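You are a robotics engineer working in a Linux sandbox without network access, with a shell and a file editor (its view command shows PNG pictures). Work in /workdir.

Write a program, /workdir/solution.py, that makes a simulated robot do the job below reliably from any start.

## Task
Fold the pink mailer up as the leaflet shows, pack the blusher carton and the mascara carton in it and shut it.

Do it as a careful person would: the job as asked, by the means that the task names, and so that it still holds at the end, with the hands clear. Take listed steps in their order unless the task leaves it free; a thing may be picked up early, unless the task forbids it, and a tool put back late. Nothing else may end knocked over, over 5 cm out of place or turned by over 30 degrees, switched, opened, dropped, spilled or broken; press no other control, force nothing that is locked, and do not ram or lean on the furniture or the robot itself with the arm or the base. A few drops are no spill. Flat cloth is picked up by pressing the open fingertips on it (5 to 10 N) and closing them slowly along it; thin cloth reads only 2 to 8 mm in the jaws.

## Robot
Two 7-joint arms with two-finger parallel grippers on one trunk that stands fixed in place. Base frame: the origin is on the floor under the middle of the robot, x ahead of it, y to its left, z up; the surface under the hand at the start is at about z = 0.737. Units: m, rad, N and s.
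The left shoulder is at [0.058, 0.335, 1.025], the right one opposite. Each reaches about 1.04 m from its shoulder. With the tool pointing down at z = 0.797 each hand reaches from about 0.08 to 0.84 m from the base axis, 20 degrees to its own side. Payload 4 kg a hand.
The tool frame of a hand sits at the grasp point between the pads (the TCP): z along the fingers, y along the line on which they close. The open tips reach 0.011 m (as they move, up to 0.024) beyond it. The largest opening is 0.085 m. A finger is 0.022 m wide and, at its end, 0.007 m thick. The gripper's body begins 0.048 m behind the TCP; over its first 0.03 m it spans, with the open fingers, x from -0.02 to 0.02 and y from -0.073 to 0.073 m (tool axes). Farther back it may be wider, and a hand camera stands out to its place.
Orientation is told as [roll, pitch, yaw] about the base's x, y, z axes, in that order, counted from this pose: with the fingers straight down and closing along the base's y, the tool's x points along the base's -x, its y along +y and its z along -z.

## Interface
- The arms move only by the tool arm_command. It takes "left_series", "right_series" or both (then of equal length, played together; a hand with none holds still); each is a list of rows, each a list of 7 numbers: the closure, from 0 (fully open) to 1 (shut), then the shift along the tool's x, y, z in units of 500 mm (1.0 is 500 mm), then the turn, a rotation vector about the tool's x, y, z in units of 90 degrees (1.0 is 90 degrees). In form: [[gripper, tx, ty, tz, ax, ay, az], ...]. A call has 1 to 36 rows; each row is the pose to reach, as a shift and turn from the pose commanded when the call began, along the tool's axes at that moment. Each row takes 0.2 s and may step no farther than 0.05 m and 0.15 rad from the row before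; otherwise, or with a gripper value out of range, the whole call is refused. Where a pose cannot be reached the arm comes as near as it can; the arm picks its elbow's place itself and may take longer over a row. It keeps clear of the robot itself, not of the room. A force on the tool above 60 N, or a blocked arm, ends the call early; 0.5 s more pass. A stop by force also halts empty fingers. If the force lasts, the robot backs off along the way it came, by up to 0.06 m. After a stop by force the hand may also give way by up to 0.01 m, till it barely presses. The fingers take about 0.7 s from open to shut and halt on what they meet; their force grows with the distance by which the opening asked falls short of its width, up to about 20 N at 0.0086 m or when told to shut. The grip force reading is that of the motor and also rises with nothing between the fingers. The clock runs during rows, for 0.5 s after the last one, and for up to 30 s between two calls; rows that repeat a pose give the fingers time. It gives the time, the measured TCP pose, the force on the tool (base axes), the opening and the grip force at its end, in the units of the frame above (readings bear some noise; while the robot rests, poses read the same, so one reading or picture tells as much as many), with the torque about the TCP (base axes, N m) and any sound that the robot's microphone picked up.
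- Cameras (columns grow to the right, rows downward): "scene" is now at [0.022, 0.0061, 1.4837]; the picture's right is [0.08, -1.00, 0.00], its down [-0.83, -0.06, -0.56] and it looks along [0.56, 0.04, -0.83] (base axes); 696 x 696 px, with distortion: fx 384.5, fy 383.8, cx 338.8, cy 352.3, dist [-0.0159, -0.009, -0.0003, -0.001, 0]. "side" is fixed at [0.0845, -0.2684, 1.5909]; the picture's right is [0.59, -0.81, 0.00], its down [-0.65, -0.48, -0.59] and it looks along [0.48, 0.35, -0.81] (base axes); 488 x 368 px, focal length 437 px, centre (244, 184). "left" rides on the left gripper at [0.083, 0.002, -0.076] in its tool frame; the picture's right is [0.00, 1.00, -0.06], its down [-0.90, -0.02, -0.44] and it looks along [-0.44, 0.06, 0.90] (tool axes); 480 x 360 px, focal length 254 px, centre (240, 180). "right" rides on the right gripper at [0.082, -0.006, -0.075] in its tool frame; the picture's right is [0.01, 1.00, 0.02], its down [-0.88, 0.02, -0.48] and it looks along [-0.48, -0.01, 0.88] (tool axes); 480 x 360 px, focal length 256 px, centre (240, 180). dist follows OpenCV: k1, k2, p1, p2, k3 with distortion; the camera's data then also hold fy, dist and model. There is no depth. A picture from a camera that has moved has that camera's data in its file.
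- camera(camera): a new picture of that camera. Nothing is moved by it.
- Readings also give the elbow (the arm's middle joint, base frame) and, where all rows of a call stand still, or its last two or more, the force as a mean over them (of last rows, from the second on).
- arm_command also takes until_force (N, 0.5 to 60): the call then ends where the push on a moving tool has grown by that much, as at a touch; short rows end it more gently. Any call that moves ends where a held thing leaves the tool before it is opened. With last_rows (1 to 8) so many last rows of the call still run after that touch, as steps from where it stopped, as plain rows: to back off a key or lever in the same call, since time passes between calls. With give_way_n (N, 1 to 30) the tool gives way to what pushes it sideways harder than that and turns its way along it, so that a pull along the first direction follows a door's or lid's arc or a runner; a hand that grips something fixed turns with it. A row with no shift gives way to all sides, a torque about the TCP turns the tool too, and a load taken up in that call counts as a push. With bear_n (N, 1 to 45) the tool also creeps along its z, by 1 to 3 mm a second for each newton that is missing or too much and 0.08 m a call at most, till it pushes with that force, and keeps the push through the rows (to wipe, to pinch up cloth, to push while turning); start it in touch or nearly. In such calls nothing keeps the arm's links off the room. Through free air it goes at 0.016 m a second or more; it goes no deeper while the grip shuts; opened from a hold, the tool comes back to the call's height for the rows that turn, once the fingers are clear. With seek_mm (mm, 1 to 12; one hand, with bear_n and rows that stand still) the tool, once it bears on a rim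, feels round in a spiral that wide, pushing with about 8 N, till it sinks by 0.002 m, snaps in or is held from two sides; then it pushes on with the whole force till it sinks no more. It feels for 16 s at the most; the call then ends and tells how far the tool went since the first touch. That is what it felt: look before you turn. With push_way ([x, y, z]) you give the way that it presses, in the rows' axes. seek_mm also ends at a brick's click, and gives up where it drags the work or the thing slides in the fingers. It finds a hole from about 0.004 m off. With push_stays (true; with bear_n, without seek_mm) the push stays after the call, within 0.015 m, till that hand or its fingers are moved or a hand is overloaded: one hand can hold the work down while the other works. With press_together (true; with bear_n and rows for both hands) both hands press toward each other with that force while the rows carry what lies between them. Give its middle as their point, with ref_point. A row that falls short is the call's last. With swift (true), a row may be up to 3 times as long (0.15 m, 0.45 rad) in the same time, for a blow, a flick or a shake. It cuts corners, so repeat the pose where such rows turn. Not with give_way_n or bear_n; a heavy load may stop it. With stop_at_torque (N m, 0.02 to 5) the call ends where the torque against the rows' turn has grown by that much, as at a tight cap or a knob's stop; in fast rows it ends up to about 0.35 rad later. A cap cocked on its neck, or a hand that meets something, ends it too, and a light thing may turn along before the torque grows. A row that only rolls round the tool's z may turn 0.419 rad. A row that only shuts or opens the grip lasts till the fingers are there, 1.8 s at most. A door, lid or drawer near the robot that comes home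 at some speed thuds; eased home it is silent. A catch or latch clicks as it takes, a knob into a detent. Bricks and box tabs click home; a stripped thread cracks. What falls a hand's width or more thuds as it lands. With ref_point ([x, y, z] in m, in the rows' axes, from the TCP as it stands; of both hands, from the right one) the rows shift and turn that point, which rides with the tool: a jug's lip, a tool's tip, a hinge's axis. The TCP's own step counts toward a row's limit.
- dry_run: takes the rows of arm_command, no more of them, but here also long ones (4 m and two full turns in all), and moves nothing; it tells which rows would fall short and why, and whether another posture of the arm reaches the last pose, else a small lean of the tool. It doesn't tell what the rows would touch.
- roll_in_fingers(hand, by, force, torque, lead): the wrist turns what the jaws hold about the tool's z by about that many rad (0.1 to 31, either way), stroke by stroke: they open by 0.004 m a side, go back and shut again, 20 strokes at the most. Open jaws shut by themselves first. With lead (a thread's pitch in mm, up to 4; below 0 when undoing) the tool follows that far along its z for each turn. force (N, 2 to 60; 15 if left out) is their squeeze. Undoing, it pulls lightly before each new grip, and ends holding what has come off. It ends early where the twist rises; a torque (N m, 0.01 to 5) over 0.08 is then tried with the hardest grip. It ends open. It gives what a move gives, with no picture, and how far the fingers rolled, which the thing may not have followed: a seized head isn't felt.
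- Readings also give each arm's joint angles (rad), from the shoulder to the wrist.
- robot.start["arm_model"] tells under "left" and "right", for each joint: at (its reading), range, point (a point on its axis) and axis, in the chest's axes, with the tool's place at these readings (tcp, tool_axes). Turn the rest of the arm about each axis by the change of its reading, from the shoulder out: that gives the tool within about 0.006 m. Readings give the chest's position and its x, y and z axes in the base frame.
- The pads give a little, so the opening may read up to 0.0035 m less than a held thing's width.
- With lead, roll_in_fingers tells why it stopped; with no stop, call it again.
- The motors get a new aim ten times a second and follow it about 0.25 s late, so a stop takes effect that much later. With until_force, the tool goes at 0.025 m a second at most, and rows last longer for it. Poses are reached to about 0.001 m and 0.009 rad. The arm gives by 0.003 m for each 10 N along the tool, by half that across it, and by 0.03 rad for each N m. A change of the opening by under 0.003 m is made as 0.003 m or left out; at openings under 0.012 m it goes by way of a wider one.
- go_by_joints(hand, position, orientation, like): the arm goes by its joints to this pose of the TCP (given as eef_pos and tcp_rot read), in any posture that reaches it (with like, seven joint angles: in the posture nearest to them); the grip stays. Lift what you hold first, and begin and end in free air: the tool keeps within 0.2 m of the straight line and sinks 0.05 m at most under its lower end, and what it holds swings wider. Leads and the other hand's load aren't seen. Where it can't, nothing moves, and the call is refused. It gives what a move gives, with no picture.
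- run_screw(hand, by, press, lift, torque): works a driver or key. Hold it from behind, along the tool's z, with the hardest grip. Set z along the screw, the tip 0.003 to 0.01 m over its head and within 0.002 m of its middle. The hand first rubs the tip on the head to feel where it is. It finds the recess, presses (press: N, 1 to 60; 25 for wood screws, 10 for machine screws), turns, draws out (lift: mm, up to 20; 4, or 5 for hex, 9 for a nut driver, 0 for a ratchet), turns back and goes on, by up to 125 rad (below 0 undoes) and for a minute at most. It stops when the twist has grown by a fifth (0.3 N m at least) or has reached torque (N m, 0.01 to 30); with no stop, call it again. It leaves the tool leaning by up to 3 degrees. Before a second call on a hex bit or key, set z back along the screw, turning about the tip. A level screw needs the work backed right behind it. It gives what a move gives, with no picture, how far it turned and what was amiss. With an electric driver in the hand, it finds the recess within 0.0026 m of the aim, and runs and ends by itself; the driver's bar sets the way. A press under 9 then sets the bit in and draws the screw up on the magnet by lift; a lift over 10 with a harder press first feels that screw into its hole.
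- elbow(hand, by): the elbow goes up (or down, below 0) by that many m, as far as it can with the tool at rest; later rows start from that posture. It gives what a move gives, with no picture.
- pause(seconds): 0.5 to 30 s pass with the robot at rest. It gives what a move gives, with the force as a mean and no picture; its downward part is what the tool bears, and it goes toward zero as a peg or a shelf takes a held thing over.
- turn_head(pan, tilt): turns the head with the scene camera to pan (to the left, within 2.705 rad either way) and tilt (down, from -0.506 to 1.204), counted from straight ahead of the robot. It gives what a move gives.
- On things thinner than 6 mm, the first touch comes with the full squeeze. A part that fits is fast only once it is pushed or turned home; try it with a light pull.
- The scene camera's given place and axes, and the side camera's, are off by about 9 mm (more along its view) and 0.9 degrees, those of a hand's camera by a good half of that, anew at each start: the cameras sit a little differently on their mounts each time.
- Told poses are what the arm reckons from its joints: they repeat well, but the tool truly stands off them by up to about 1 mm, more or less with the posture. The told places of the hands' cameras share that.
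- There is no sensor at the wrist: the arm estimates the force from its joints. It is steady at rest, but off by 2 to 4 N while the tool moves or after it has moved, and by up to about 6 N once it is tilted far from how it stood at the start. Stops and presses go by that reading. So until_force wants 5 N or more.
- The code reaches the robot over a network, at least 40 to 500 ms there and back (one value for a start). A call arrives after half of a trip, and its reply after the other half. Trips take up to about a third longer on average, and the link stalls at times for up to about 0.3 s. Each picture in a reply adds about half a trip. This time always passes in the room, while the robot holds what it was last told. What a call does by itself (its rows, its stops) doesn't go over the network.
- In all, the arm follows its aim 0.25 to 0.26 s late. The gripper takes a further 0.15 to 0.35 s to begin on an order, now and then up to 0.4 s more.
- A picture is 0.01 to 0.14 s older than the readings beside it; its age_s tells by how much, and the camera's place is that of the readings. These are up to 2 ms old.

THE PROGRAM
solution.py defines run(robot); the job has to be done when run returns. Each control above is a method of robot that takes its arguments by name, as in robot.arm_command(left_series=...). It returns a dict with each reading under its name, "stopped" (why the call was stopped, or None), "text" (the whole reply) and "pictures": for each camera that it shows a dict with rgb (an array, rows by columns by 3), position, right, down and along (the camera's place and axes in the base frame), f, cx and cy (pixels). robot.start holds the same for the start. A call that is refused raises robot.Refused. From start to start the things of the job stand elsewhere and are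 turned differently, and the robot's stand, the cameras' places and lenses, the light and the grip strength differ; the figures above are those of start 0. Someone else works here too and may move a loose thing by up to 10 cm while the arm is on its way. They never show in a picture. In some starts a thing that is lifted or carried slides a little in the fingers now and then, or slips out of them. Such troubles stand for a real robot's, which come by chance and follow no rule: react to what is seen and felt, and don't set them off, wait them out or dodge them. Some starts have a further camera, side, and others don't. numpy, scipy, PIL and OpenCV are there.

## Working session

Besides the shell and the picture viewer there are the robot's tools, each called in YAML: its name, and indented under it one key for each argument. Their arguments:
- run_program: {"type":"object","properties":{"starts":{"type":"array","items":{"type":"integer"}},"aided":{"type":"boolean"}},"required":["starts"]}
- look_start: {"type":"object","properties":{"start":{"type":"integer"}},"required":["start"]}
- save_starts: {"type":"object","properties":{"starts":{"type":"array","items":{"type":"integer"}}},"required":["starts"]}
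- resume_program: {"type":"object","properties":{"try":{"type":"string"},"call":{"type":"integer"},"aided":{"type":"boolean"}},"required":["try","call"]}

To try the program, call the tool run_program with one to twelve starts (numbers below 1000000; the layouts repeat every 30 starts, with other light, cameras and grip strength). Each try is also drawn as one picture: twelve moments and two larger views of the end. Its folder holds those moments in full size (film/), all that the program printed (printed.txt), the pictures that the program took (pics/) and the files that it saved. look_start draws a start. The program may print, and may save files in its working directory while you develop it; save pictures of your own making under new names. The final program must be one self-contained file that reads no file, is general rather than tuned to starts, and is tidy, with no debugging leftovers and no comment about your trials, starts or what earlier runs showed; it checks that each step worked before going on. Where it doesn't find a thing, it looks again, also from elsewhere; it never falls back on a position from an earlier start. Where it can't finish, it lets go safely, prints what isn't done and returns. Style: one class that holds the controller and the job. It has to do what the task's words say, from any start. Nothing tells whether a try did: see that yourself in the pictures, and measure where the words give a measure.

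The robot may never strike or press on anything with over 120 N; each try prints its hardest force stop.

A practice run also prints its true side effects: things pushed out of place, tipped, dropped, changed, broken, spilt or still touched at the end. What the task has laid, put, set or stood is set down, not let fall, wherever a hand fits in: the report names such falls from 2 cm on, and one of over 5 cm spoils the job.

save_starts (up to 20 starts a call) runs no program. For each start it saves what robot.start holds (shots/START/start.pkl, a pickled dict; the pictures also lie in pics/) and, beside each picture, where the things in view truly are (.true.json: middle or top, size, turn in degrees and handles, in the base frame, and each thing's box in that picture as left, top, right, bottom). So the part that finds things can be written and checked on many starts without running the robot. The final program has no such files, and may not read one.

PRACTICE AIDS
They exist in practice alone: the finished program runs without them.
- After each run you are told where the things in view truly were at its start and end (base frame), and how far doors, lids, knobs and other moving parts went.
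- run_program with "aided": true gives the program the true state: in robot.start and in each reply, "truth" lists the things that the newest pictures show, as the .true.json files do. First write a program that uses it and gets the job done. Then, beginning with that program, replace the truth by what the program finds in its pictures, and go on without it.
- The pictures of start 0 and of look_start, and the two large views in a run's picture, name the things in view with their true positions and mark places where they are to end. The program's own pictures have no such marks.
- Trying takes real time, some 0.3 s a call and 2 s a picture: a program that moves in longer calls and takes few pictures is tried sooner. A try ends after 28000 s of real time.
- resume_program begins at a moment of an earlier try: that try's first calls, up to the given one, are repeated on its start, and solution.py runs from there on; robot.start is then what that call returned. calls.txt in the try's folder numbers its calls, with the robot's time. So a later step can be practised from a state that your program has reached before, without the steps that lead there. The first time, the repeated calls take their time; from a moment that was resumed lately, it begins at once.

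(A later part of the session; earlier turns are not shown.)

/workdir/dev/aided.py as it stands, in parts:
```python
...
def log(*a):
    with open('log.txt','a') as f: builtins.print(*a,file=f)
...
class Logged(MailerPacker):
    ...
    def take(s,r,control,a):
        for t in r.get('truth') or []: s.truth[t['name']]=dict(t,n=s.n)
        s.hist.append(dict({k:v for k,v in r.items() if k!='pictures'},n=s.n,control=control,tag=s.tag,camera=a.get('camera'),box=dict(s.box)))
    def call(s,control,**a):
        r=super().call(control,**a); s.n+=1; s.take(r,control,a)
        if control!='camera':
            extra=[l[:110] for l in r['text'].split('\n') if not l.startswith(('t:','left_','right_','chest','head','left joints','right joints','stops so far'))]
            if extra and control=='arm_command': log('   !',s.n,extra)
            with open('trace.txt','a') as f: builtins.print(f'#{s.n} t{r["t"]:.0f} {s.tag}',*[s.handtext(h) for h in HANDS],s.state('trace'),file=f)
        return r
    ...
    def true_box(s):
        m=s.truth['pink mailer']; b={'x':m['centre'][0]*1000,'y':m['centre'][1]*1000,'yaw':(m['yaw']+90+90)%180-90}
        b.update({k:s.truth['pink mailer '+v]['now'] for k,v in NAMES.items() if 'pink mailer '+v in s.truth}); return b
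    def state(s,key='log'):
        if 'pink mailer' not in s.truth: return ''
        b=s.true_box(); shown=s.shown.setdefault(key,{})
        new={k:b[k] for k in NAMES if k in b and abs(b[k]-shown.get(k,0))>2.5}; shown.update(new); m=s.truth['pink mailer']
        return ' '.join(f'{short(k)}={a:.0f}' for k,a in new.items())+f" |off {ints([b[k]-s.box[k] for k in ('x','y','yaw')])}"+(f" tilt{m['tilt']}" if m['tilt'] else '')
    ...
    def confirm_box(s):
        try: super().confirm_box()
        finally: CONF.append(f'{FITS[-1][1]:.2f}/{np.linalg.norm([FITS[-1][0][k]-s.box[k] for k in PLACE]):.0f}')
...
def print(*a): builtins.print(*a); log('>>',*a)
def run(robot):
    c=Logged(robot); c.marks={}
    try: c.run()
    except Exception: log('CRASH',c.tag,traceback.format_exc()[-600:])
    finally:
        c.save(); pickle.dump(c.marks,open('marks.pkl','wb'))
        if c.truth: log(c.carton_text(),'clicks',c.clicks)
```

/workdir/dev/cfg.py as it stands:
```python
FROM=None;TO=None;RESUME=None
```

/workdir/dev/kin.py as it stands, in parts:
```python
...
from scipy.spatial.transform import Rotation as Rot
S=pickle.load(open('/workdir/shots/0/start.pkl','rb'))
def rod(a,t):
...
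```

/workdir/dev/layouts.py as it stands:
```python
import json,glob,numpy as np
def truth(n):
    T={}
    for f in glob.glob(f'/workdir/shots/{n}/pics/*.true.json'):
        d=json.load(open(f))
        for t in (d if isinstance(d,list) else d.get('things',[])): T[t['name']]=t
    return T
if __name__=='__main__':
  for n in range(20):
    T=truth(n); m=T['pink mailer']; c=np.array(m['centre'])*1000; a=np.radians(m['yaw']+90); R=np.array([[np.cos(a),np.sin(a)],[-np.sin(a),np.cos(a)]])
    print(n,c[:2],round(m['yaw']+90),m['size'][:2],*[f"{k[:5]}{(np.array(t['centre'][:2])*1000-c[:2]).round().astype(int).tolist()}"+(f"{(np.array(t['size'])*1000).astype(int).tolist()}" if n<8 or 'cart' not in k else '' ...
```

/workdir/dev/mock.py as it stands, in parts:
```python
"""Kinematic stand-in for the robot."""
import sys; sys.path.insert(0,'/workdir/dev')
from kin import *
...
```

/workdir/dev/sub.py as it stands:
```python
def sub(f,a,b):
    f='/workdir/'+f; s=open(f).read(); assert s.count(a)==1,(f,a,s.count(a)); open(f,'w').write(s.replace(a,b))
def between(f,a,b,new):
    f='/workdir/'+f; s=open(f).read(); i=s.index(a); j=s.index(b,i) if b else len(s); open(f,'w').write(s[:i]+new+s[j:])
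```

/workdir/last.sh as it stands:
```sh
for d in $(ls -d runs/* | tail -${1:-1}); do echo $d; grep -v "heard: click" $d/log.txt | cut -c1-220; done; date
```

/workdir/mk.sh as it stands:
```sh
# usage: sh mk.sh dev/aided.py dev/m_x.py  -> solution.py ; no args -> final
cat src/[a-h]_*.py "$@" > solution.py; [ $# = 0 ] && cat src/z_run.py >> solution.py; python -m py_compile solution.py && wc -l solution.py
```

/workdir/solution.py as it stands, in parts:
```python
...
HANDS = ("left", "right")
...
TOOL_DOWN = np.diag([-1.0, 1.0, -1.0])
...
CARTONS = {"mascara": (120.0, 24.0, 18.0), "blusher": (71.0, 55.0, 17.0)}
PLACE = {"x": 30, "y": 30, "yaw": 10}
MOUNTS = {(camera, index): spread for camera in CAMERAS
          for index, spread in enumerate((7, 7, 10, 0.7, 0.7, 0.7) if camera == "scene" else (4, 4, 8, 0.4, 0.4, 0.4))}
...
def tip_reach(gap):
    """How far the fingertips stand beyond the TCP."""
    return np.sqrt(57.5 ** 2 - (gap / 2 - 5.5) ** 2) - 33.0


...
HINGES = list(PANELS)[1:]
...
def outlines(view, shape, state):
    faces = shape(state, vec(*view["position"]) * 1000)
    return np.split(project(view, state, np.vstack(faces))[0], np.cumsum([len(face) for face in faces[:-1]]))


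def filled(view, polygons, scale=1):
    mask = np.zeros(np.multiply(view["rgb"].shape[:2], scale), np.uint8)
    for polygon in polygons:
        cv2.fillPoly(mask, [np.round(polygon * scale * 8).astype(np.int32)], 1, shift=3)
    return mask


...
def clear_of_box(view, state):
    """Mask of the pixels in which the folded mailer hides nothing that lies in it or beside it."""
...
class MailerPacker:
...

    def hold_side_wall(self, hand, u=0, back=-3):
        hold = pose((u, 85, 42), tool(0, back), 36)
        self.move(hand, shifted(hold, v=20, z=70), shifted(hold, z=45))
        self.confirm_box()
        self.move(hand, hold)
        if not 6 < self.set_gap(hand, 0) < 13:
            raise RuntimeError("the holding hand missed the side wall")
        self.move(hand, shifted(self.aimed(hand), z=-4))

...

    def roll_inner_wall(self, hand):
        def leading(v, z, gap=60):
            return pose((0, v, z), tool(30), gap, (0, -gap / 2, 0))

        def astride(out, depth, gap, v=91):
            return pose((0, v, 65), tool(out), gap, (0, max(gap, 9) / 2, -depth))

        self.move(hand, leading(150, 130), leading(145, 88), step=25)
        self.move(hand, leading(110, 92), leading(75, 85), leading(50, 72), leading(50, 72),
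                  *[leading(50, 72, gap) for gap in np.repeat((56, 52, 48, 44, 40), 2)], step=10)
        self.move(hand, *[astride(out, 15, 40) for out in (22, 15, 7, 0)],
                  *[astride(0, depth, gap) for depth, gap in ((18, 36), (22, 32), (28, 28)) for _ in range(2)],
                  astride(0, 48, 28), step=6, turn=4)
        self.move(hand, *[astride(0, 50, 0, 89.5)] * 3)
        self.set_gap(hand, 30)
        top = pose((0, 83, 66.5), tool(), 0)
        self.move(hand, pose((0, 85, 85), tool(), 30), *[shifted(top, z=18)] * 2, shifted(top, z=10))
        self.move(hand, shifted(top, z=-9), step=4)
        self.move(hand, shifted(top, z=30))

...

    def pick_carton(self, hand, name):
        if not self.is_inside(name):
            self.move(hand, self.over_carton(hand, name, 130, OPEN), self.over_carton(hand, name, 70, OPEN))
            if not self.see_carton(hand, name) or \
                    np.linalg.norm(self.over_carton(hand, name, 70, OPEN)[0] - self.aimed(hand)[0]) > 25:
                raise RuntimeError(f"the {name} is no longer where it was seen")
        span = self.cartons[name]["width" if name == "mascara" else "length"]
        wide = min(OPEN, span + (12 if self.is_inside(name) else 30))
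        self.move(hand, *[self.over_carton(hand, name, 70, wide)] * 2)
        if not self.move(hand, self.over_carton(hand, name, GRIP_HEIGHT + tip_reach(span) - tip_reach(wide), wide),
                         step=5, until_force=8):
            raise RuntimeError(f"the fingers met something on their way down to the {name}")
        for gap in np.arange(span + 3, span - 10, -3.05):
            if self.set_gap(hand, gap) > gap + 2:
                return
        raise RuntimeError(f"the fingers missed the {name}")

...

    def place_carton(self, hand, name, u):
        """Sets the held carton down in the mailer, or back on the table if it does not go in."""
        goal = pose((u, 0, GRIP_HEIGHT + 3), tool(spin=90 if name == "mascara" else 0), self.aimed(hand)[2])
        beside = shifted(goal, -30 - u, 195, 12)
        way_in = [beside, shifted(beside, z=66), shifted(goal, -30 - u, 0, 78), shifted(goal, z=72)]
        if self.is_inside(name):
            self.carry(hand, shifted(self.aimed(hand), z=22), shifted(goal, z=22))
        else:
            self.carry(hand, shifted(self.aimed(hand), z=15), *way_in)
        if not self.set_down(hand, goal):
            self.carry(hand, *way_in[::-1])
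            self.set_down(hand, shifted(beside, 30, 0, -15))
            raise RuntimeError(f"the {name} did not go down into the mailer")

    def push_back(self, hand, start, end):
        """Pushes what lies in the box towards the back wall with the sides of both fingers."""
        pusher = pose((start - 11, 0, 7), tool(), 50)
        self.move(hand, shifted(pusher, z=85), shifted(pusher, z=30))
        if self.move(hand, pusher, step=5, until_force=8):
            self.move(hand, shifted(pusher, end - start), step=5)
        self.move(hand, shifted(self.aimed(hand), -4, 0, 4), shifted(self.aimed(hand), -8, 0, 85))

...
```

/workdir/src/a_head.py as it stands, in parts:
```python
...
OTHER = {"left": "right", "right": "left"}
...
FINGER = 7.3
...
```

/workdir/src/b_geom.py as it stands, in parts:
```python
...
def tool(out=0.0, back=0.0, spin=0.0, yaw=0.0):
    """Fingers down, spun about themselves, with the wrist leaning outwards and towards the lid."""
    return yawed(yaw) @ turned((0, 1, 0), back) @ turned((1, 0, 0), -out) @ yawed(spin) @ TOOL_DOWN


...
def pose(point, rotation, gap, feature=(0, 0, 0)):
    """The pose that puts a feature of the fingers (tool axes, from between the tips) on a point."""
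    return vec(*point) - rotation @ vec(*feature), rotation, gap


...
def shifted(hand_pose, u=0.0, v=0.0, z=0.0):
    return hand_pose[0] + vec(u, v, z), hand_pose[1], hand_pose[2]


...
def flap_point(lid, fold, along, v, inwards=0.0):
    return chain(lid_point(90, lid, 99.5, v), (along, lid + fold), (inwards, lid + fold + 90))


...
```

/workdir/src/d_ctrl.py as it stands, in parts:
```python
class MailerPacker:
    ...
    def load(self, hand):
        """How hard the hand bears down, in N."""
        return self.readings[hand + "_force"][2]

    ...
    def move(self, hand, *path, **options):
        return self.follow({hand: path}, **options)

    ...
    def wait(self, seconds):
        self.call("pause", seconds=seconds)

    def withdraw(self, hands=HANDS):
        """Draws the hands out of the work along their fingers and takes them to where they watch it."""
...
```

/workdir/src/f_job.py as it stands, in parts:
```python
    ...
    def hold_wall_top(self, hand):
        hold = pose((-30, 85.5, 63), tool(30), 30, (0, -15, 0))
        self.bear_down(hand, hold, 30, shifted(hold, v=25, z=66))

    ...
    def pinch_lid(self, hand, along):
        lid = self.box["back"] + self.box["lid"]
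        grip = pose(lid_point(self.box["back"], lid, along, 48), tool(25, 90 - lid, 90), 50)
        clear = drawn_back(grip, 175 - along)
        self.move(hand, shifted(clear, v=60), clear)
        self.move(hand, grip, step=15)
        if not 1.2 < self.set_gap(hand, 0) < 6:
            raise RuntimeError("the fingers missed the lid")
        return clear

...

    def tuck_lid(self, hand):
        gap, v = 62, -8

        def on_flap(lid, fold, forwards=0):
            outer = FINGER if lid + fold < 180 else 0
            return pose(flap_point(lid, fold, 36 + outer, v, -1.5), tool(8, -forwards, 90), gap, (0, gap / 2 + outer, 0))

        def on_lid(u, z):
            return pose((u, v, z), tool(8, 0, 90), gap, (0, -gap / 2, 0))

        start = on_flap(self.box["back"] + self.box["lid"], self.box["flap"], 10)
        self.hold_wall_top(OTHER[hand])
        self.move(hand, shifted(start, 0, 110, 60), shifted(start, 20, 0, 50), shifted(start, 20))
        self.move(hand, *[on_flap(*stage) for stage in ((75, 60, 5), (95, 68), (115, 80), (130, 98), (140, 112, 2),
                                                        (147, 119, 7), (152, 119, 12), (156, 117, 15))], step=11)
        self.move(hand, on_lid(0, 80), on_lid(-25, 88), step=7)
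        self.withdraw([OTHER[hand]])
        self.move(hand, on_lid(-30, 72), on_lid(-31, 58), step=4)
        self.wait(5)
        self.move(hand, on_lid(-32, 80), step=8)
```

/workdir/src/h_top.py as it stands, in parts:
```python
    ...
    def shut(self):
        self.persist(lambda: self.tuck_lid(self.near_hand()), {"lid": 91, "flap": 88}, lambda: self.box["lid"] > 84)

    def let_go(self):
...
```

```bash
cd /workdir && sh last.sh 1; python - <<'E'
import pickle
H=pickle.load(open('runs/035_start13/hist.pkl','rb'))
for r in H[1:]: print(r['control'],[k for k in r if k!='truth'][:8],r['text'][:300].replace('\n',' | '))
st=pickle.load(open('shots/0/start.pkl','rb'))
for c,p in st['pictures'].items(): print(c,{k:(v if k!='rgb' else v.shape) for k,v in p.items()})
E
```

```text
runs/035_start8
CRASH mailer t()[-2:]).replace('the ',''); step()
                                                          ~~~~^^
  File "solution.py", line 1083, in persist
    action()
    ~~~~~~^^
  File "solution.py", line 627, in survey
    state, share = calibrate(views, locate_box(views[0], self.state()))
                                    ~~~~~~~~~~^^^^^^^^^^^^^^^^^^^^^^^^
  File "solution.py", line 324, in locate_box
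    mask = filled(view, outlines(view, box_faces, {**state, "yaw": yaw}))[::2, ::2]
                                                  ^^^^^^^^^^^^^^^^^^^^^
TypeError: 'str' object is not a mapping

 mascara[171 366 5]y30t0 blusher[169 -336 4]y-79t0 clicks 0
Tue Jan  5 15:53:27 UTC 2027
arm_command ['stopped', 'text', 't', 'left_eef_pos', 'left_tcp_rot', 'left_force', 'left_torque', 'left_gripper_width'] t: 1.4 | left_eef_pos: [0.5213, 0.152, 1.0906] | left_tcp_rot: [0.0, 0.0, 0.0] | left_force: [1.1, -0.8, 0.1] | left_torque: [0.05, 0.1, 0.0] | left_gripper_width: 0.0853 | left_gripper_force: 0.0 | left_joint angles: [-0.033, 0.541, -0.761, 1.126, 0.363, 1.602, 2.503] | left_elbow: [0.2729, 0.344, 1.388] | right_eef
go_by_joints ['stopped', 'text', 't', 'left_eef_pos', 'left_tcp_rot', 'left_force', 'left_torque', 'left_gripper_width'] t: 4.6 | left_eef_pos: [0.3998, 0.3003, 1.0901] | left_tcp_rot: [-0.002, 0.002, -0.002] | left_force: [1.3, -1.5, -0.3] | left_torque: [0.22, 0.14, -0.04] | left_gripper_width: 0.0853 | left_gripper_force: 0.1 | left_joint angles: [-0.97, 0.286, -1.353, 1.613, 0.279, 1.47, 2.742] | left_elbow: [0.1152, 0.4289, 1.43
go_by_joints ['stopped', 'text', 't', 'left_eef_pos', 'left_tcp_rot', 'left_force', 'left_torque', 'left_gripper_width'] t: 6.5 | left_eef_pos: [0.4, 0.3003, 1.0901] | left_tcp_rot: [-0.002, 0.004, -0.002] | left_force: [1.2, -1.6, 0.5] | left_torque: [0.21, 0.13, -0.01] | left_gripper_width: 0.0853 | left_gripper_force: 0.1 | left_joint angles: [-0.967, 0.29, -1.351, 1.613, 0.279, 1.471, 2.74] | left_elbow: [0.1159, 0.4298, 1.4301] | 
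camera ['stopped', 'text', 'taken', 'n', 'control', 'tag', 'camera', 'box'] taken
camera ['stopped', 'text', 'taken', 'n', 'control', 'tag', 'camera', 'box'] taken
camera ['stopped', 'text', 'taken', 'n', 'control', 'tag', 'camera', 'box'] taken
scene {'position': array([0.022 , 0.0061, 1.4837]), 'right': array([ 0.0771, -0.997 ,  0.    ]), 'down': array([-0.8259, -0.0638, -0.5602]), 'along': array([ 0.5586,  0.0432, -0.8283]), 'f': 384.5, 'cx': 338.8, 'cy': 352.3, 'fy': 383.8, 'dist': array([-0.0159, -0.009 , -0.0003, -0.001 ,  0.    ]), 'model': 'radial', 'age_s': 0.042, 'rgb': (696, 696, 3)}
right {'position': array([ 0.4202, -0.2143,  1.1169]), 'right': array([-0.0088,  0.9998, -0.0179]), 'down': array([0.8775, 0.0163, 0.4794]), 'along': array([ 0.4796, -0.0116, -0.8775]), 'f': 255.6, 'cx': 240.0, 'cy': 180.0, 'age_s': 0.04, 'rgb': (360, 480, 3)}
left {'position': array([0.418 , 0.2127, 1.0742]), 'right': array([-0.0041,  0.9982,  0.0595]), 'down': array([ 0.8969, -0.0226,  0.4415]), 'along': array([ 0.4421,  0.0552, -0.8953]), 'f': 254.2, 'cx': 240.0, 'cy': 180.0, 'age_s': 0.046, 'rgb': (360, 480, 3)}
side {'position': array([ 0.0845, -0.2684,  1.5909]), 'right': array([ 0.5872, -0.8094,  0.    ]), 'down': array([-0.6549, -0.4752, -0.5876]), 'along': array([ 0.4756,  0.3451, -0.8091]), 'f': 436.9, 'cx': 244.0, 'cy': 184.0, 'age_s': 0.034, 'rgb': (368, 488, 3)}
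```

```bash
cd /workdir && sed -i 's/def state(s,key/def status(s,key/; s/s\.state(/s.status(/g' dev/aided.py && sh mk.sh dev/aided.py dev/cfg.py && cat > dev/smoke.py <<'E'
"""Runs solution.py on the kinematic mock with drawn pictures; folds happen by magic."""
import sys,os; sys.path.insert(0,'/workdir/dev')
from mock import Mock,pickle
from layouts import truth
os.makedirs('/tmp/smoke',exist_ok=True); os.chdir('/tmp/smoke'); os.system('rm -f *')
exec(compile(open('/workdir/solution.py').read(),'/workdir/solution.py','exec'))
N=int(sys.argv[1]) if len(sys.argv)>1 else 0; T=truth(N); m=T['pink mailer']
B={'x':m['centre'][0]*1000,'y':m['centre'][1]*1000,'z':m['centre'][2]*1000-1.5,'yaw':m['yaw']+90,**dict.fromkeys(HINGES,0.)}
C={k:dict(zip(('x','y','z','yaw','length','width','height'),(t['centre'][0]*1000,t['centre'][1]*1000,B['z'],t['yaw'],*np.multiply(t['size'],1000)))) for k in CARTONS for t in [T[k+' carton']]}
Z=dict.fromkeys(MOUNTS,0.)
class Cam(Mock):
    def reply(s):
        r=super().reply()
        for h in HANDS:
            p=r[h+'_eef_pos'].copy(); low=(B['z']+2.6+tip_reach(0))/1000
            if s.g[h]<0.001: p[2]=max(p[2],low)
            r[h+'_eef_pos']=p; r[h+'_gripper_force']=0.; r[h+'_force']=np.array([0,0,22. if s.__dict__.get('pressing') else 0])
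        r['text']=s.__dict__.pop('heard',''); return r
    def turn_head(s,**k): return s.reply()
    def camera(s,camera):
        st=pickle.load(open(f'/workdir/shots/{N}/start.pkl','rb')); v=dict(st['pictures'][camera],camera=camera)
        if camera!='scene':
            R=s.cmd[camera][1]@(Rotation.from_euler('xyz',st[camera+'_tcp_rot']).as_matrix()@TOOL_DOWN).T
            v.update(position=s.reply()[camera+'_eef_pos']+R@(v['position']-st[camera+'_eef_pos']),**{k:R@v[k] for k in ('right','down','along')})
        im=np.zeros_like(v['rgb']); im[:]=(130,120,100); im[filled(v,outlines(v,box_faces,{**Z,**B}))>0]=(170,100,140)
        free=clear_of_box(v,{**Z,**B}) if B['front']>50 else 1
        for k,col in (('mascara',(22,22,24)),('blusher',(75,40,120))): im[(filled(v,outlines(v,carton_faces,{**Z,**C[k]}))&free)>0]=col
        v['rgb']=im; del v['camera']
        tr=[dict(name='pink mailer',centre=[B['x']/1000,B['y']/1000],yaw=B['yaw']-90,tilt=0,foot_top_z=[B['z']/1000])]+[dict(name='pink mailer '+n,now=B[k]) for k,n in globals().get('NAMES',{}).items()]
        tr+=[dict(name=k+' carton',centre=[c['x']/1000,c['y']/1000,c['z']/1000+.009],yaw=c['yaw'],tilt=0,size=T[k+' carton']['size']) for k,c in C.items()]
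        return {'stopped':None,'text':'taken','pictures':{camera:v},'truth':tr}
R=Cam(N); P=MailerPacker
def hook(name,before=None,after=None):
    f=getattr(P,name)
    def g(s,*a,**k):
        if before: before(s,*a)
        try: return f(s,*a,**k)
        finally:
            if after: after(s,*a)
    setattr(P,name,g)
def put(name,u): C[name].update(x=B['x']+u,y=B['y'],z=B['z']+3,yaw=90)
hook('look',lambda s,f=None:B.update(f or {}))
hook('drag',None,lambda s,*a:B.update({k:s.box[k] for k in PLACE}))
hook('press',lambda *a:setattr(R,'pressing',1),lambda *a:setattr(R,'pressing',0))
hook('hold_side_wall',lambda *a:setattr(R,'thick',.009),lambda *a:setattr(R,'thick',.003))
hook('pick_carton',lambda s,h,n:setattr(R,'thick',C[n]['width' if n=='mascara' else 'length']/1000))
hook('place_carton',None,lambda s,h,n,u:(put(n,u),setattr(R,'thick',.003)))
hook('push_back',None,lambda *a:put('mascara',33))
hook('roll_inner_wall',lambda *a:setattr(R,'heard','heard: click'))
run(R); os.system('cat log.txt 2>/dev/null | cut -c1-200'); sys.stdout.write(f'robot time {R.t:.0f}\n')
E
time python dev/smoke.py 0
```

```text
1258 solution.py
   ! 1 ['']
   ! 7 ['']
   ! 10 ['']
   ! 13 ['']
   ! 16 ['']
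   ! 18 ['']
   ! 19 ['']
survey [434 -45 736 15] -> [432 -32]  |off [0 0 0] dz0.1 q 0.99 0.99 0.98 0.98 0.99 0.99 0.99 [22 22]
   ! 21 ['']
   ! 22 ['']
   ! 23 ['']
   ! 24 ['']
   ! 25 ['']
#28 t29 mailer  |off [0 0 -0] moved [-0 -0 0] q0.99 cf 0.99/0 0.99/0
   ! 29 ['']
   ! 30 ['']
   ! 32 ['']
   ! 33 ['']
   ! 34 ['']
   ! 35 ['']
   ! 36 ['']
   ! 37 ['']
   ! 38 ['']
   ! 39 ['']
   ! 40 ['']
   ! 42 ['']
   ! 43 ['']
   ! 44 ['']
#47 t86 back wall B=87 LID=-28 lBE=-26 rBE=-26 |off [0 0 0] moved [0 -0 -0] q0.99 cf 0.99/0
   ! 48 ['']
   ! 50 ['']
   ! 51 ['']
   ! 52 ['']
   ! 53 ['']
   ! 54 ['']
   ! 55 ['']
   ! 56 ['']
#59 t101 front wall  |off [0 0 -0] moved [-0 -0 0] q0.99 cf 0.99/0
   ! 60 ['']
   ! 61 ['']
   ! 63 ['']
   ! 64 ['']
   ! 65 ['']
   ! 66 ['']
   ! 67 ['']
   ! 68 ['']
   ! 69 ['']
   ! 70 ['']
   ! 71 ['']
   ! 73 ['']
   ! 74 ['']
   ! 75 ['']
#78 t153 front wall F=86 lFE=-20 rFE=-20 |off [0 0 -0] moved [-0 0 -0] q0.99 cf 0.99/0
   ! 79 ['']
   ! 81 ['']
   ! 82 ['']
   ! 83 ['']
   ! 84 ['']
   ! 86 ['']
   ! 87 ['']
   ! 88 ['']
   ! 89 ['']
   ! 91 ['']
   ! 92 ['']
   ! 93 ['']
   ! 94 ['']
#97 t187 left ears lFE=85 lBE=85 |off [0 0 -0] moved [-0 0 0] q0.99 cf 0.99/1
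   ! 98 ['']
   ! 100 ['']
   ! 101 ['']
   ! 102 ['']
   ! 103 ['']
   ! 105 ['']
   ! 106 ['']
   ! 107 ['']
   ! 108 ['']
   ! 110 ['']
   ! 111 ['']
   ! 112 ['']
   ! 113 ['']
#116 t222 right ears rFE=85 rBE=85 |off [0 0 -0] moved [-0 0 -0] q0.99 cf 0.99/0
   ! 117 ['']
   ! 119 ['']
   ! 120 ['']
   ! 121 ['']
   ! 122 ['']
   ! 123 ['']
   ! 124 ['']
   ! 125 ['']
   ! 126 ['']
   ! 127 ['']
   ! 128 ['']
   ! 129 ['']
   ! 130 ['']
   ! 131 ['']
   ! 132 ['']
   ! 133 ['']
   ! 134 ['']
   ! 135 ['']
   ! 136 ['']
   ! 137 ['']
   ! 139 ['']
   ! 140 ['heard: click']
   ! 141 ['']
   ! 142 ['']
   ! 143 ['']
   ! 144 ['']
   ! 145 ['']
   ! 146 ['']
   ! 147 ['']
   ! 148 ['']
   ! 149 ['']
#152 t292 side wall lO=90 lT=92 lI=87 |off [-0 -0 0] moved [0 0 -0] q0.98 cf 0.99/0
   ! 153 ['']
   ! 155 ['']
   ! 156 ['']
   ! 157 ['']
   ! 158 ['']
   ! 159 ['']
   ! 160 ['']
   ! 161 ['']
   ! 162 ['']
   ! 163 ['']
   ! 164 ['']
   ! 166 ['']
   ! 167 ['heard: click']
   ! 168 ['']
   ! 169 ['']
   ! 170 ['']
   ! 171 ['']
   ! 172 ['']
   ! 173 ['']
   ! 174 ['']
   ! 175 ['']
   ! 176 ['']
   ! 177 ['']
#180 t347 side wall rO=90 rT=92 rI=87 |off [0 0 0] moved [-0 -0 0] q0.98 cf 0.99/1
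   ! 181 ['']
   ! 183 ['']
   ! 184 ['']
   ! 185 ['']
   ! 186 ['']
   ! 187 ['']
   ! 189 ['']
   ! 190 ['']
   ! 191 ['']
#194 t371 left wing LID=-13 |off [0 0 0] moved [-0 -0 0] q0.98 cf 0.99/1
   ! 195 ['']
   ! 196 ['']
   ! 197 ['']
   ! 198 ['']
   ! 199 ['']
   ! 201 ['']
   ! 202 ['']
   ! 203 ['']
   ! 204 ['']
   ! 205 ['']
   ! 206 ['']
#209 t400 left wing lW=92 |off [0 0 0] moved [0 0 -0] q0.98 cf
   ! 210 ['']
   ! 211 ['']
   ! 212 ['']
   ! 213 ['']
   ! 214 ['']
   ! 216 ['']
   ! 217 ['']
   ! 218 ['']
   ! 219 ['']
   ! 220 ['']
   ! 221 ['']
#224 t428 right wing rW=92 |off [0 0 0] moved [0 -0 -0] q0.97 cf
   ! 225 ['']
   ! 227 ['']
   ! 228 ['']
   ! 229 ['']
   ! 230 ['']
   ! 231 ['']
   ! 232 ['']
   ! 233 ['']
   ! 235 ['']
   ! 236 ['']
   ! 237 ['']
   ! 238 ['']
   ! 239 ['']
#242 t458 flap LID=-33 T=48 |off [0 0 0] moved [0 0 0] q0.98 cf 0.99/1
   ! 243 ['']
  mascara scene [99 334] y71 err [0 -2 -1 0 1] 
   ! 245 ['']
  mascara left [99 336] y71 err [-0 -1 0 -1 -0] 
   ! 247 ['']
   ! 248 ['']
   ! 249 ['']
   ! 250 ['']
   ! 251 ['']
   ! 253 ['']
   ! 254 ['']
   ! 255 ['']
   ! 256 ['']
   ! 257 ['']
   ! 258 ['']
  mascara left [0 -0] y90 err [0 -0 0 -1 -0] 
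   ! 260 ['']
   ! 261 ['']
   ! 262 ['']
   ! 263 ['']
   ! 264 ['']
  mascara left [33 0] y90 err [-0 -0 -0 -0 0] 
   ! 266 ['']
#269 t504 mascara  |off [0 -0 0] moved [-0 0 0] q0.98 cf 0.99/0
   ! 270 ['']
  blusher scene [91 -261] y35 err [-1 2 -0 1 0] 
   ! 272 ['']
  blusher right [92 -263] y35 err [-0 -0 -0 0 0] 
   ! 274 ['']
   ! 275 ['']
   ! 276 ['']
   ! 277 ['']
   ! 278 ['']
   ! 280 ['']
   ! 281 ['']
   ! 282 ['']
   ! 283 ['']
   ! 284 ['']
   ! 285 ['']
  blusher right [-11 -0] y90 err [-0 -0 -0 0 0] 
   ! 287 ['']
#290 t536 blusher  |off [0 -0 0] moved [0 0 0] q0.98 cf 0.99/0
   ! 291 ['']
   ! 293 ['']
   ! 294 ['']
   ! 295 ['']
   ! 296 ['']
   ! 297 ['']
   ! 298 ['']
   ! 299 ['']
   ! 300 ['']
   ! 302 ['']
   ! 303 ['']
   ! 304 ['']
#307 t570 lid LID=91 T=88 |off [0 -0 -0] moved [0 0 0] q0.98 LID~86 cf 0.99/0
>> The mailer is folded, packed and shut.
 mascara[33 0 12]y90t0 blusher[-11 0 12]y90t0 clicks 2
The mailer is folded, packed and shut.
robot time 570
real	0m12.136s
user	0m12.878s
sys	0m0.278s
```

```bash
cd /workdir && python - <<'E'
import sys; sys.path.insert(0,'dev')
from sub import *
sub('dev/aided.py',"if not l.startswith(('t:'","if l and not l.startswith(('t:'")
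between('src/f_job.py','    def tuck_lid',None,'''    def tuck_lid(self, hand):
        """Swings the lid over by its flap, steers the flap in behind the front wall and presses the lid down."""
        gap, v = 62, -8

        def on_flap(lid, fold, forwards=0, clear=0):
            outer = FINGER if lid + fold < 180 else 0
            return pose(flap_point(lid, fold, 36 + outer, v, -1.5 - clear), tool(8, -forwards, 90), gap,
                        (0, gap / 2 + outer, 0))

        def on_lid(u, z):
            return pose((u, v, z), tool(8, 0, 90), gap, (0, -gap / 2, 0))

        now = self.box["back"] + self.box["lid"]
        stages = [stage for stage in ((75, 60, 5), (95, 68), (115, 80), (130, 98), (140, 112, 2), (147, 119, 7),
                                      (152, 119, 12), (156, 117, 15)) if stage[0] > now - 3]
        if len(stages) > 2:
            start = on_flap(now, self.box["flap"], 10 if now < 75 else 0, 18)
            self.hold_wall_top(OTHER[hand])
            self.move(hand, shifted(start, -15, 110, 70), shifted(start, z=55), start)
            self.move(hand, *[on_flap(*stage) for stage in stages], step=11)
            self.move(hand, on_lid(0, 80), on_lid(-25, 88), step=7)
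            self.withdraw([OTHER[hand]])
        else:
            self.move(hand, on_lid(-25, 160), on_lid(-25, 110))
        self.move(hand, on_lid(-30, 72), on_lid(-31, 58), step=4)
        self.wait(5)
        self.move(hand, on_lid(-32, 80), step=8)

''')
sub('src/f_job.py','''        self.move(hand, shifted(clear, v=60), clear)
''','''        self.move(hand, shifted(clear, v=60), clear)
        self.confirm_box()
''')
sub('src/h_top.py','''{"lid": 91, "flap": 88}, lambda: self.box["lid"] > 84)''','''{"lid": 91, "flap": 88},
                     lambda: self.box["lid"] > (80 if self.tries else 85))''')
E
sh mk.sh dev/aided.py dev/cfg.py && python dev/smoke.py 2 | tail -5
```

```text
1267 solution.py
#310 t576 lid LID=91 T=88 |off [-0 0 -0] moved [0 0 -0] q1.00 cf 0.99/1
>> The mailer is folded, packed and shut.
 mascara[33 0 12]y90t0 blusher[-11 0 12]y90t0 clicks 2
The mailer is folded, packed and shut.
robot time 576
```

run_program:
  starts: [2,8,13]
  aided: true

```text
start 2: the program ran to its end; ended at 668 s after 318 calls; force stops 0; side effects: none; picture: runs/036_start2/film.png
truly, at the start (base frame, m): pink mailer middle [0.543, 0.098, 0.737], turned -121.0 degrees; blusher carton middle [0.704, -0.27, 0.744], turned -108.0 degrees; pink mailer inside top [0.546, 0.096, 0.738], turned -121.0 degrees; mascara carton middle [0.751, 0.316, 0.744], turned 76.0 degrees; pink mailer left front ear middle [0.528, 0.232, 0.737], turned to -0.0 degrees (shut 90.0, open 0.0); pink mailer front wall middle [0.472, 0.14, 0.737], turned to 0.0 degrees (shut 90.0, open 0.0); soap dispenser middle [0.559, -0.408, 0.818], turned 14.0 degrees; pink mailer left outer wall middle [0.604, 0.201, 0.737], turned to -0.0 degrees (shut 90.0,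 open 0.0); pink mailer left wall top middle [0.622, 0.231, 0.737], turned to -0.0 degrees (shut 90.0, open 0.0); pink mailer left inner wall middle [0.639, 0.26, 0.737], turned to -0.0 degrees (shut 90.0, open 0.0); pink mailer right front ear middle [0.418, 0.047, 0.737], turned to -0.0 degrees (shut 90.0, open 0.0); pink mailer left back ear middle [0.668, 0.149, 0.737], turned to 0.0 degrees (shut 90.0, open 0.0); pink mailer back wall middle [0.614, 0.055, 0.737], turned to -0.0 degrees (shut 90.0, open 0.0); pink mailer right outer wall middle [0.481, -0.005, 0.737], turned to -0.0 degrees (shut 90.0, open 0.0)
truly, at the end (base frame, m): pink mailer middle [0.546, 0.039, 0.737], turned -88.0 degrees; blusher carton middle [0.704, -0.27, 0.744], turned -108.0 degrees; pink mailer inside top [0.55, 0.039, 0.738], turned -88.0 degrees; mascara carton middle [0.577, 0.038, 0.747], turned 92.0 degrees; pink mailer right lid wing middle [0.598, -0.035, 0.854], turned to 92.4 degrees (shut 90.0, open 0.0); pink mailer left lid wing middle [0.592, 0.116, 0.854], turned to 94.2 degrees (shut 90.0, open 0.0); pink mailer right wall top middle [0.55, -0.046, 0.8], turned to 93.6 degrees (shut 90.0, open 0.0); pink mailer left wall top middle [0.543, 0.124, 0.8], turned to 93.1 degrees (shut 90.0, open 0.0); pink mailer right outer wall middle [0.55, -0.05, 0.768], turned to 89.6 degrees (shut 90.0, open 0.0); pink mailer left outer wall middle [0.542, 0.127, 0.768], turned to 89.6 degrees (shut 90.0, open 0.0); pink mailer right inner wall middle [0.55, -0.042, 0.769], turned to 85.8 degrees (shut 90.0, open 0.0); pink mailer right back ear middle [0.579, -0.045, 0.767], turned to 89.4 degrees (shut 90.0, open 0.0); pink mailer left inner wall middle [0.543, 0.12, 0.769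], turned to 86.3 degrees (shut 90.0, open 0.0); pink mailer right front ear middle [0.521, -0.047, 0.767], turned to 89.4 degrees (shut 90.0, open 0.0); pink mailer left back ear middle [0.572, 0.125, 0.767], turned to 89.4 degrees (shut 90.0, open 0.0); pink mailer left front ear middle [0.513, 0.123, 0.767], turned to 89.4 degrees (shut 90.0, open 0.0)
truly, parts that move: pink mailer left front ear turns from 90 (shut) to 0 (open) degrees: -0 at the start, -27.9 to 146.4 on the way, 89.4 at the end; pink mailer front wall turns from 90 (shut) to 0 (open) degrees: 0 at the start, 0 to 147 on the way, 89.5 at the end; pink mailer left outer wall turns from 90 (shut) to 0 (open) degrees: -0 at the start, -0 to 90.4 on the way, 89.6 at the end; pink mailer left wall top turns from 90 (shut) to 0 (open) degrees: -0 at the start, -0 to 96.9 on the way, 93.1 at the end; pink mailer left inner wall turns from 90 (shut) to 0 (open) degrees: -0 at the start, -0 to 110.1 on the way, 86.3 at the end; pink mailer right front ear turns from 90 (shut) to 0 (open) degrees: -0 at the start, -27.9 to 150.3 on the way, 89.4 at the end; pink mailer left back ear turns from 90 (shut) to 0 (open) degrees: 0 at the start, -52 to 151.7 on the way, 89.4 at the end; pink mailer back wall turns from 90 (shut) to 0 (open) degrees: -0 at the start, -0 to 153 on the way, 89.1 at the end
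Setback: the mascara is no longer where it was seen.
Setback: the mascara is not in sight.
Setback: the mascara is not in sight.
Setback: the mascara is not in sight.
Stopped: the mascara is not in sight. Not done: pack the mascara, pack the blusher, shut the lid.

start 8: the program ran to its end; ended at 560 s after 295 calls; force stops 0; side effects: none; picture: runs/036_start8/film.png
truly, at the start (base frame, m): pink mailer middle [0.331, -0.046, 0.737], turned -87.0 degrees; blusher carton middle [0.517, -0.373, 0.744], turned -76.0 degrees; pink mailer inside top [0.335, -0.046, 0.739], turned -87.0 degrees; mascara carton middle [0.483, 0.328, 0.745], turned 33.0 degrees; pink mailer right lid wing middle [0.5, -0.138, 0.737], turned to 0.0 degrees (shut 90.0, open 0.0); pink mailer right back ear middle [0.418, -0.15, 0.737], turned to 0.0 degrees (shut 90.0, open 0.0); pink mailer right inner wall middle [0.34, -0.235, 0.737], turned to -0.0 degrees (shut 90.0, open 0.0); pink mailer right wall top middle [0.339, -0.201, 0.737], turned to -0.0 degrees (shut 90.0, open 0.0); pink mailer right outer wall middle [0.337, -0.166, 0.737], turned to -0.0 degrees (shut 90.0, open 0.0); pink mailer left back ear middle [0.407, 0.065, 0.737], turned to 0.0 degrees (shut 90.0, open 0.0); pink mailer left lid wing middle [0.49, 0.062, 0.737], turned to 0.0 degrees (shut 90.0, open 0.0); pink mailer lid middle [0.495, -0.038, 0.737], turned to -0.0 degrees (shut 90.0, open 0.0); pink mailer back wall middle [0.414, -0.042, 0.737], turned to -0.0 degrees (shut 90.0, open 0.0); pink mailer left wall top middle [0.324, 0.108, 0.737], turned to -0.0 degrees (shut 90.0, open 0.0); pink mailer left inner wall middle [0.322, 0.142, 0.737], turned to -0.0 degrees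 (shut 90.0, open 0.0); pink mailer left outer wall middle [0.325, 0.074, 0.737], turned to -0.0 degrees (shut 90.0, open 0.0)
truly, at the end (base frame, m): pink mailer middle [0.419, -0.03, 0.737], turned -93.0 degrees; blusher carton middle [0.517, -0.373, 0.744], turned -76.0 degrees; pink mailer inside top [0.423, -0.03, 0.739], turned -93.0 degrees; mascara carton middle [0.45, -0.033, 0.748], turned 86.0 degrees; pink mailer right lid wing middle [0.463, -0.109, 0.855], turned to 92.7 degrees (shut 90.0, open 0.0); pink mailer left lid wing middle [0.472, 0.043, 0.855], turned to 91.1 degrees (shut 90.0, open 0.0); pink mailer right wall top middle [0.414, -0.115, 0.8], turned to 93.7 degrees (shut 90.0, open 0.0); pink mailer left wall top middle [0.424, 0.055, 0.8], turned to 92.9 degrees (shut 90.0, open 0.0); pink mailer right outer wall middle [0.414, -0.119, 0.769], turned to 89.6 degrees (shut 90.0, open 0.0); pink mailer left outer wall middle [0.424, 0.058, 0.769], turned to 89.6 degrees (shut 90.0, open 0.0); pink mailer right inner wall middle [0.414, -0.111, 0.769], turned to 85.7 degrees (shut 90.0, open 0.0); pink mailer right front ear middle [0.385, -0.113, 0.767], turned to 89.4 degrees (shut 90.0, open 0.0); pink mailer left inner wall middle [0.424, 0.051, 0.769], turned to 86.4 degrees (shut 90.0, open 0.0); pink mailer right back ear middle [0.443, -0.117, 0.767], turned to 89.4 degrees (shut 90.0, open 0.0); pink mailer left back ear middle [0.453, 0.053, 0.767], turned to 89.4 degrees (shut 90.0, open 0.0); pink mailer left front ear middle [0.395, 0.056, 0.767], turned to 89.4 degrees (shut 90.0, open 0.0)
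truly, parts that move: pink mailer right lid wing turns from 90 (shut) to 0 (open) degrees: 0 at the start, -2.5 to 160.8 on the way, 92.7 at the end; pink mailer right back ear turns from 90 (shut) to 0 (open) degrees: 0 at the start, -55.8 to 150.1 on the way, 89.4 at the end; pink mailer right inner wall turns from 90 (shut) to 0 (open) degrees: -0 at the start, -0 to 109 on the way, 85.7 at the end; pink mailer right wall top turns from 90 (shut) to 0 (open) degrees: -0 at the start, -0 to 98.3 on the way, 93.7 at the end; pink mailer right outer wall turns from 90 (shut) to 0 (open) degrees: -0 at the start, -0 to 90.4 on the way, 89.6 at the end; pink mailer left back ear turns from 90 (shut) to 0 (open) degrees: 0 at the start, -55.8 to 148.8 on the way, 89.4 at the end; pink mailer left lid wing turns from 90 (shut) to 0 (open) degrees: 0 at the start, 0 to 158.3 on the way, 91.1 at the end; pink mailer lid turns from 90 (shut) to 0 (open) degrees: -0 at the start, -64.3 to 6.1 on the way, -20.3 at the end
Setback: the mascara is not in sight.
Setback: the mascara is no longer where it was seen.
Setback: the mascara is no longer where it was seen.
Setback: the mascara is no longer where it was seen.
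Stopped: the mascara is no longer where it was seen. Not done: pack the mascara, pack the blusher, shut the lid.

start 13: the program ran to its end; ended at 533 s after 241 calls; force stops 0; side effects: none; picture: runs/036_start13/film.png
truly, at the start (base frame, m): pink mailer middle [0.393, -0.061, 0.741], turned -108.0 degrees; blusher carton middle [0.636, -0.257, 0.748], turned -94.0 degrees; pink mailer inside top [0.397, -0.062, 0.742], turned -108.0 degrees; mascara carton middle [0.591, 0.303, 0.748], turned 84.0 degrees; pink mailer right lid wing middle [0.518, -0.206, 0.741], turned to 0.0 degrees (shut 90.0, open 0.0); pink mailer left inner wall middle [0.451, 0.119, 0.741], turned to -0.0 degrees (shut 90.0, open 0.0); pink mailer left wall top middle [0.441, 0.087, 0.741], turned to -0.0 degrees (shut 90.0, open 0.0); pink mailer right back ear middle [0.437, -0.188, 0.741], turned to 0.0 degrees (shut 90.0, open 0.0); pink mailer left outer wall middle [0.43, 0.054, 0.741], turned to -0.0 degrees (shut 90.0, open 0.0); pink mailer left back ear middle [0.504, 0.017, 0.741], turned to 0.0 degrees (shut 90.0, open 0.0); pink mailer tuck flap middle [0.623, -0.135, 0.741], turned to -0.0 degrees (shut 90.0, open 0.0); pink mailer lid middle [0.549, -0.111, 0.741], turned to -0.0 degrees (shut 90.0, open 0.0); pink mailer right inner wall middle [0.335, -0.24, 0.741], turned to -0.0 degrees (shut 90.0, open 0.0); pink mailer left lid wing middle [0.58, -0.016, 0.741], turned to 0.0 degrees (shut 90.0, open 0.0); pink mailer right wall top middle [0.345, -0.208, 0.741], turned to -0.0 degrees (shut 90.0, open 0.0); pink mailer left front ear middle [0.348, 0.067, 0.741], turned to -0.0 degrees (shut 90.0, open 0.0)
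truly, at the end (base frame, m): pink mailer middle [0.424, -0.032, 0.741], turned -92.0 degrees; blusher carton middle [0.636, -0.257, 0.748], turned -94.0 degrees; pink mailer inside top [0.428, -0.032, 0.742], turned -92.0 degrees; mascara carton middle [0.591, 0.303, 0.748], turned 84.0 degrees; pink mailer left lid wing middle [0.507, 0.065, 0.847], turned to 0.0 degrees (shut 90.0, open 0.0); pink mailer right lid wing middle [0.498, -0.135, 0.847], turned to 0.5 degrees (shut 90.0, open 0.0); pink mailer right wall top middle [0.419, -0.158, 0.793], turned to 57.8 degrees (shut 90.0, open 0.0); pink mailer right inner wall middle [0.42, -0.129, 0.807], turned to 50.7 degrees (shut 90.0, open 0.0); pink mailer left wall top middle [0.428, 0.053, 0.804], turned to 90.9 degrees (shut 90.0, open 0.0); pink mailer right outer wall middle [0.42, -0.14, 0.766], turned to 51.0 degrees (shut 90.0, open 0.0); pink mailer left outer wall middle [0.428, 0.057, 0.773], turned to 89.5 degrees (shut 90.0, open 0.0); pink mailer left inner wall middle [0.428, 0.05, 0.773], turned to 88.4 degrees (shut 90.0, open 0.0); pink mailer left back ear middle [0.457, 0.052, 0.772], turned to 89.4 degrees (shut 90.0, open 0.0); pink mailer left front ear middle [0.398, 0.054, 0.772], turned to 89.4 degrees (shut 90.0, open 0.0); pink mailer right back ear middle [0.45, -0.12, 0.772], turned to 85.4 degrees (shut 90.0, open 0.0); pink mailer right front ear middle [0.391, -0.117, 0.772], turned to 86.3 degrees (shut 90.0, open 0.0)
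truly, parts that move: pink mailer right lid wing turns from 90 (shut) to 0 (open) degrees: 0 at the start, -0.8 to 3 on the way, 0.5 at the end; pink mailer left inner wall turns from 90 (shut) to 0 (open) degrees: -0 at the start, -0 to 109.7 on the way, 88.4 at the end; pink mailer left wall top turns from 90 (shut) to 0 (open) degrees: -0 at the start, -0 to 98 on the way, 90.9 at the end; pink mailer right back ear turns from 90 (shut) to 0 (open) degrees: 0 at the start, -45.4 to 149.6 on the way, 85.4 at the end; pink mailer left outer wall turns from 90 (shut) to 0 (open) degrees: -0 at the start, -0 to 90.4 on the way, 89.5 at the end; pink mailer left back ear turns from 90 (shut) to 0 (open) degrees: 0 at the start, -45.4 to 151.6 on the way, 89.4 at the end; pink mailer tuck flap turns from 90 (shut) to 0 (open) degrees: -0 at the start, -0 to -0 on the way, -0 at the end; pink mailer lid turns from 90 (shut) to 0 (open) degrees: -0 at the start, -61.2 to 5.9 on the way, -29.1 at the end
Setback: the fold did not take.
Setback: the fold did not take.
Setback: the fold did not take.
Setback: the fold did not take.
Setback: the fold did not take.
Stopped: the fold did not take. Not done: lock the right side wall, fold the left wing, fold the right wing, fold the flap, pack the mascara, pack the blusher, shut the lid.
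```

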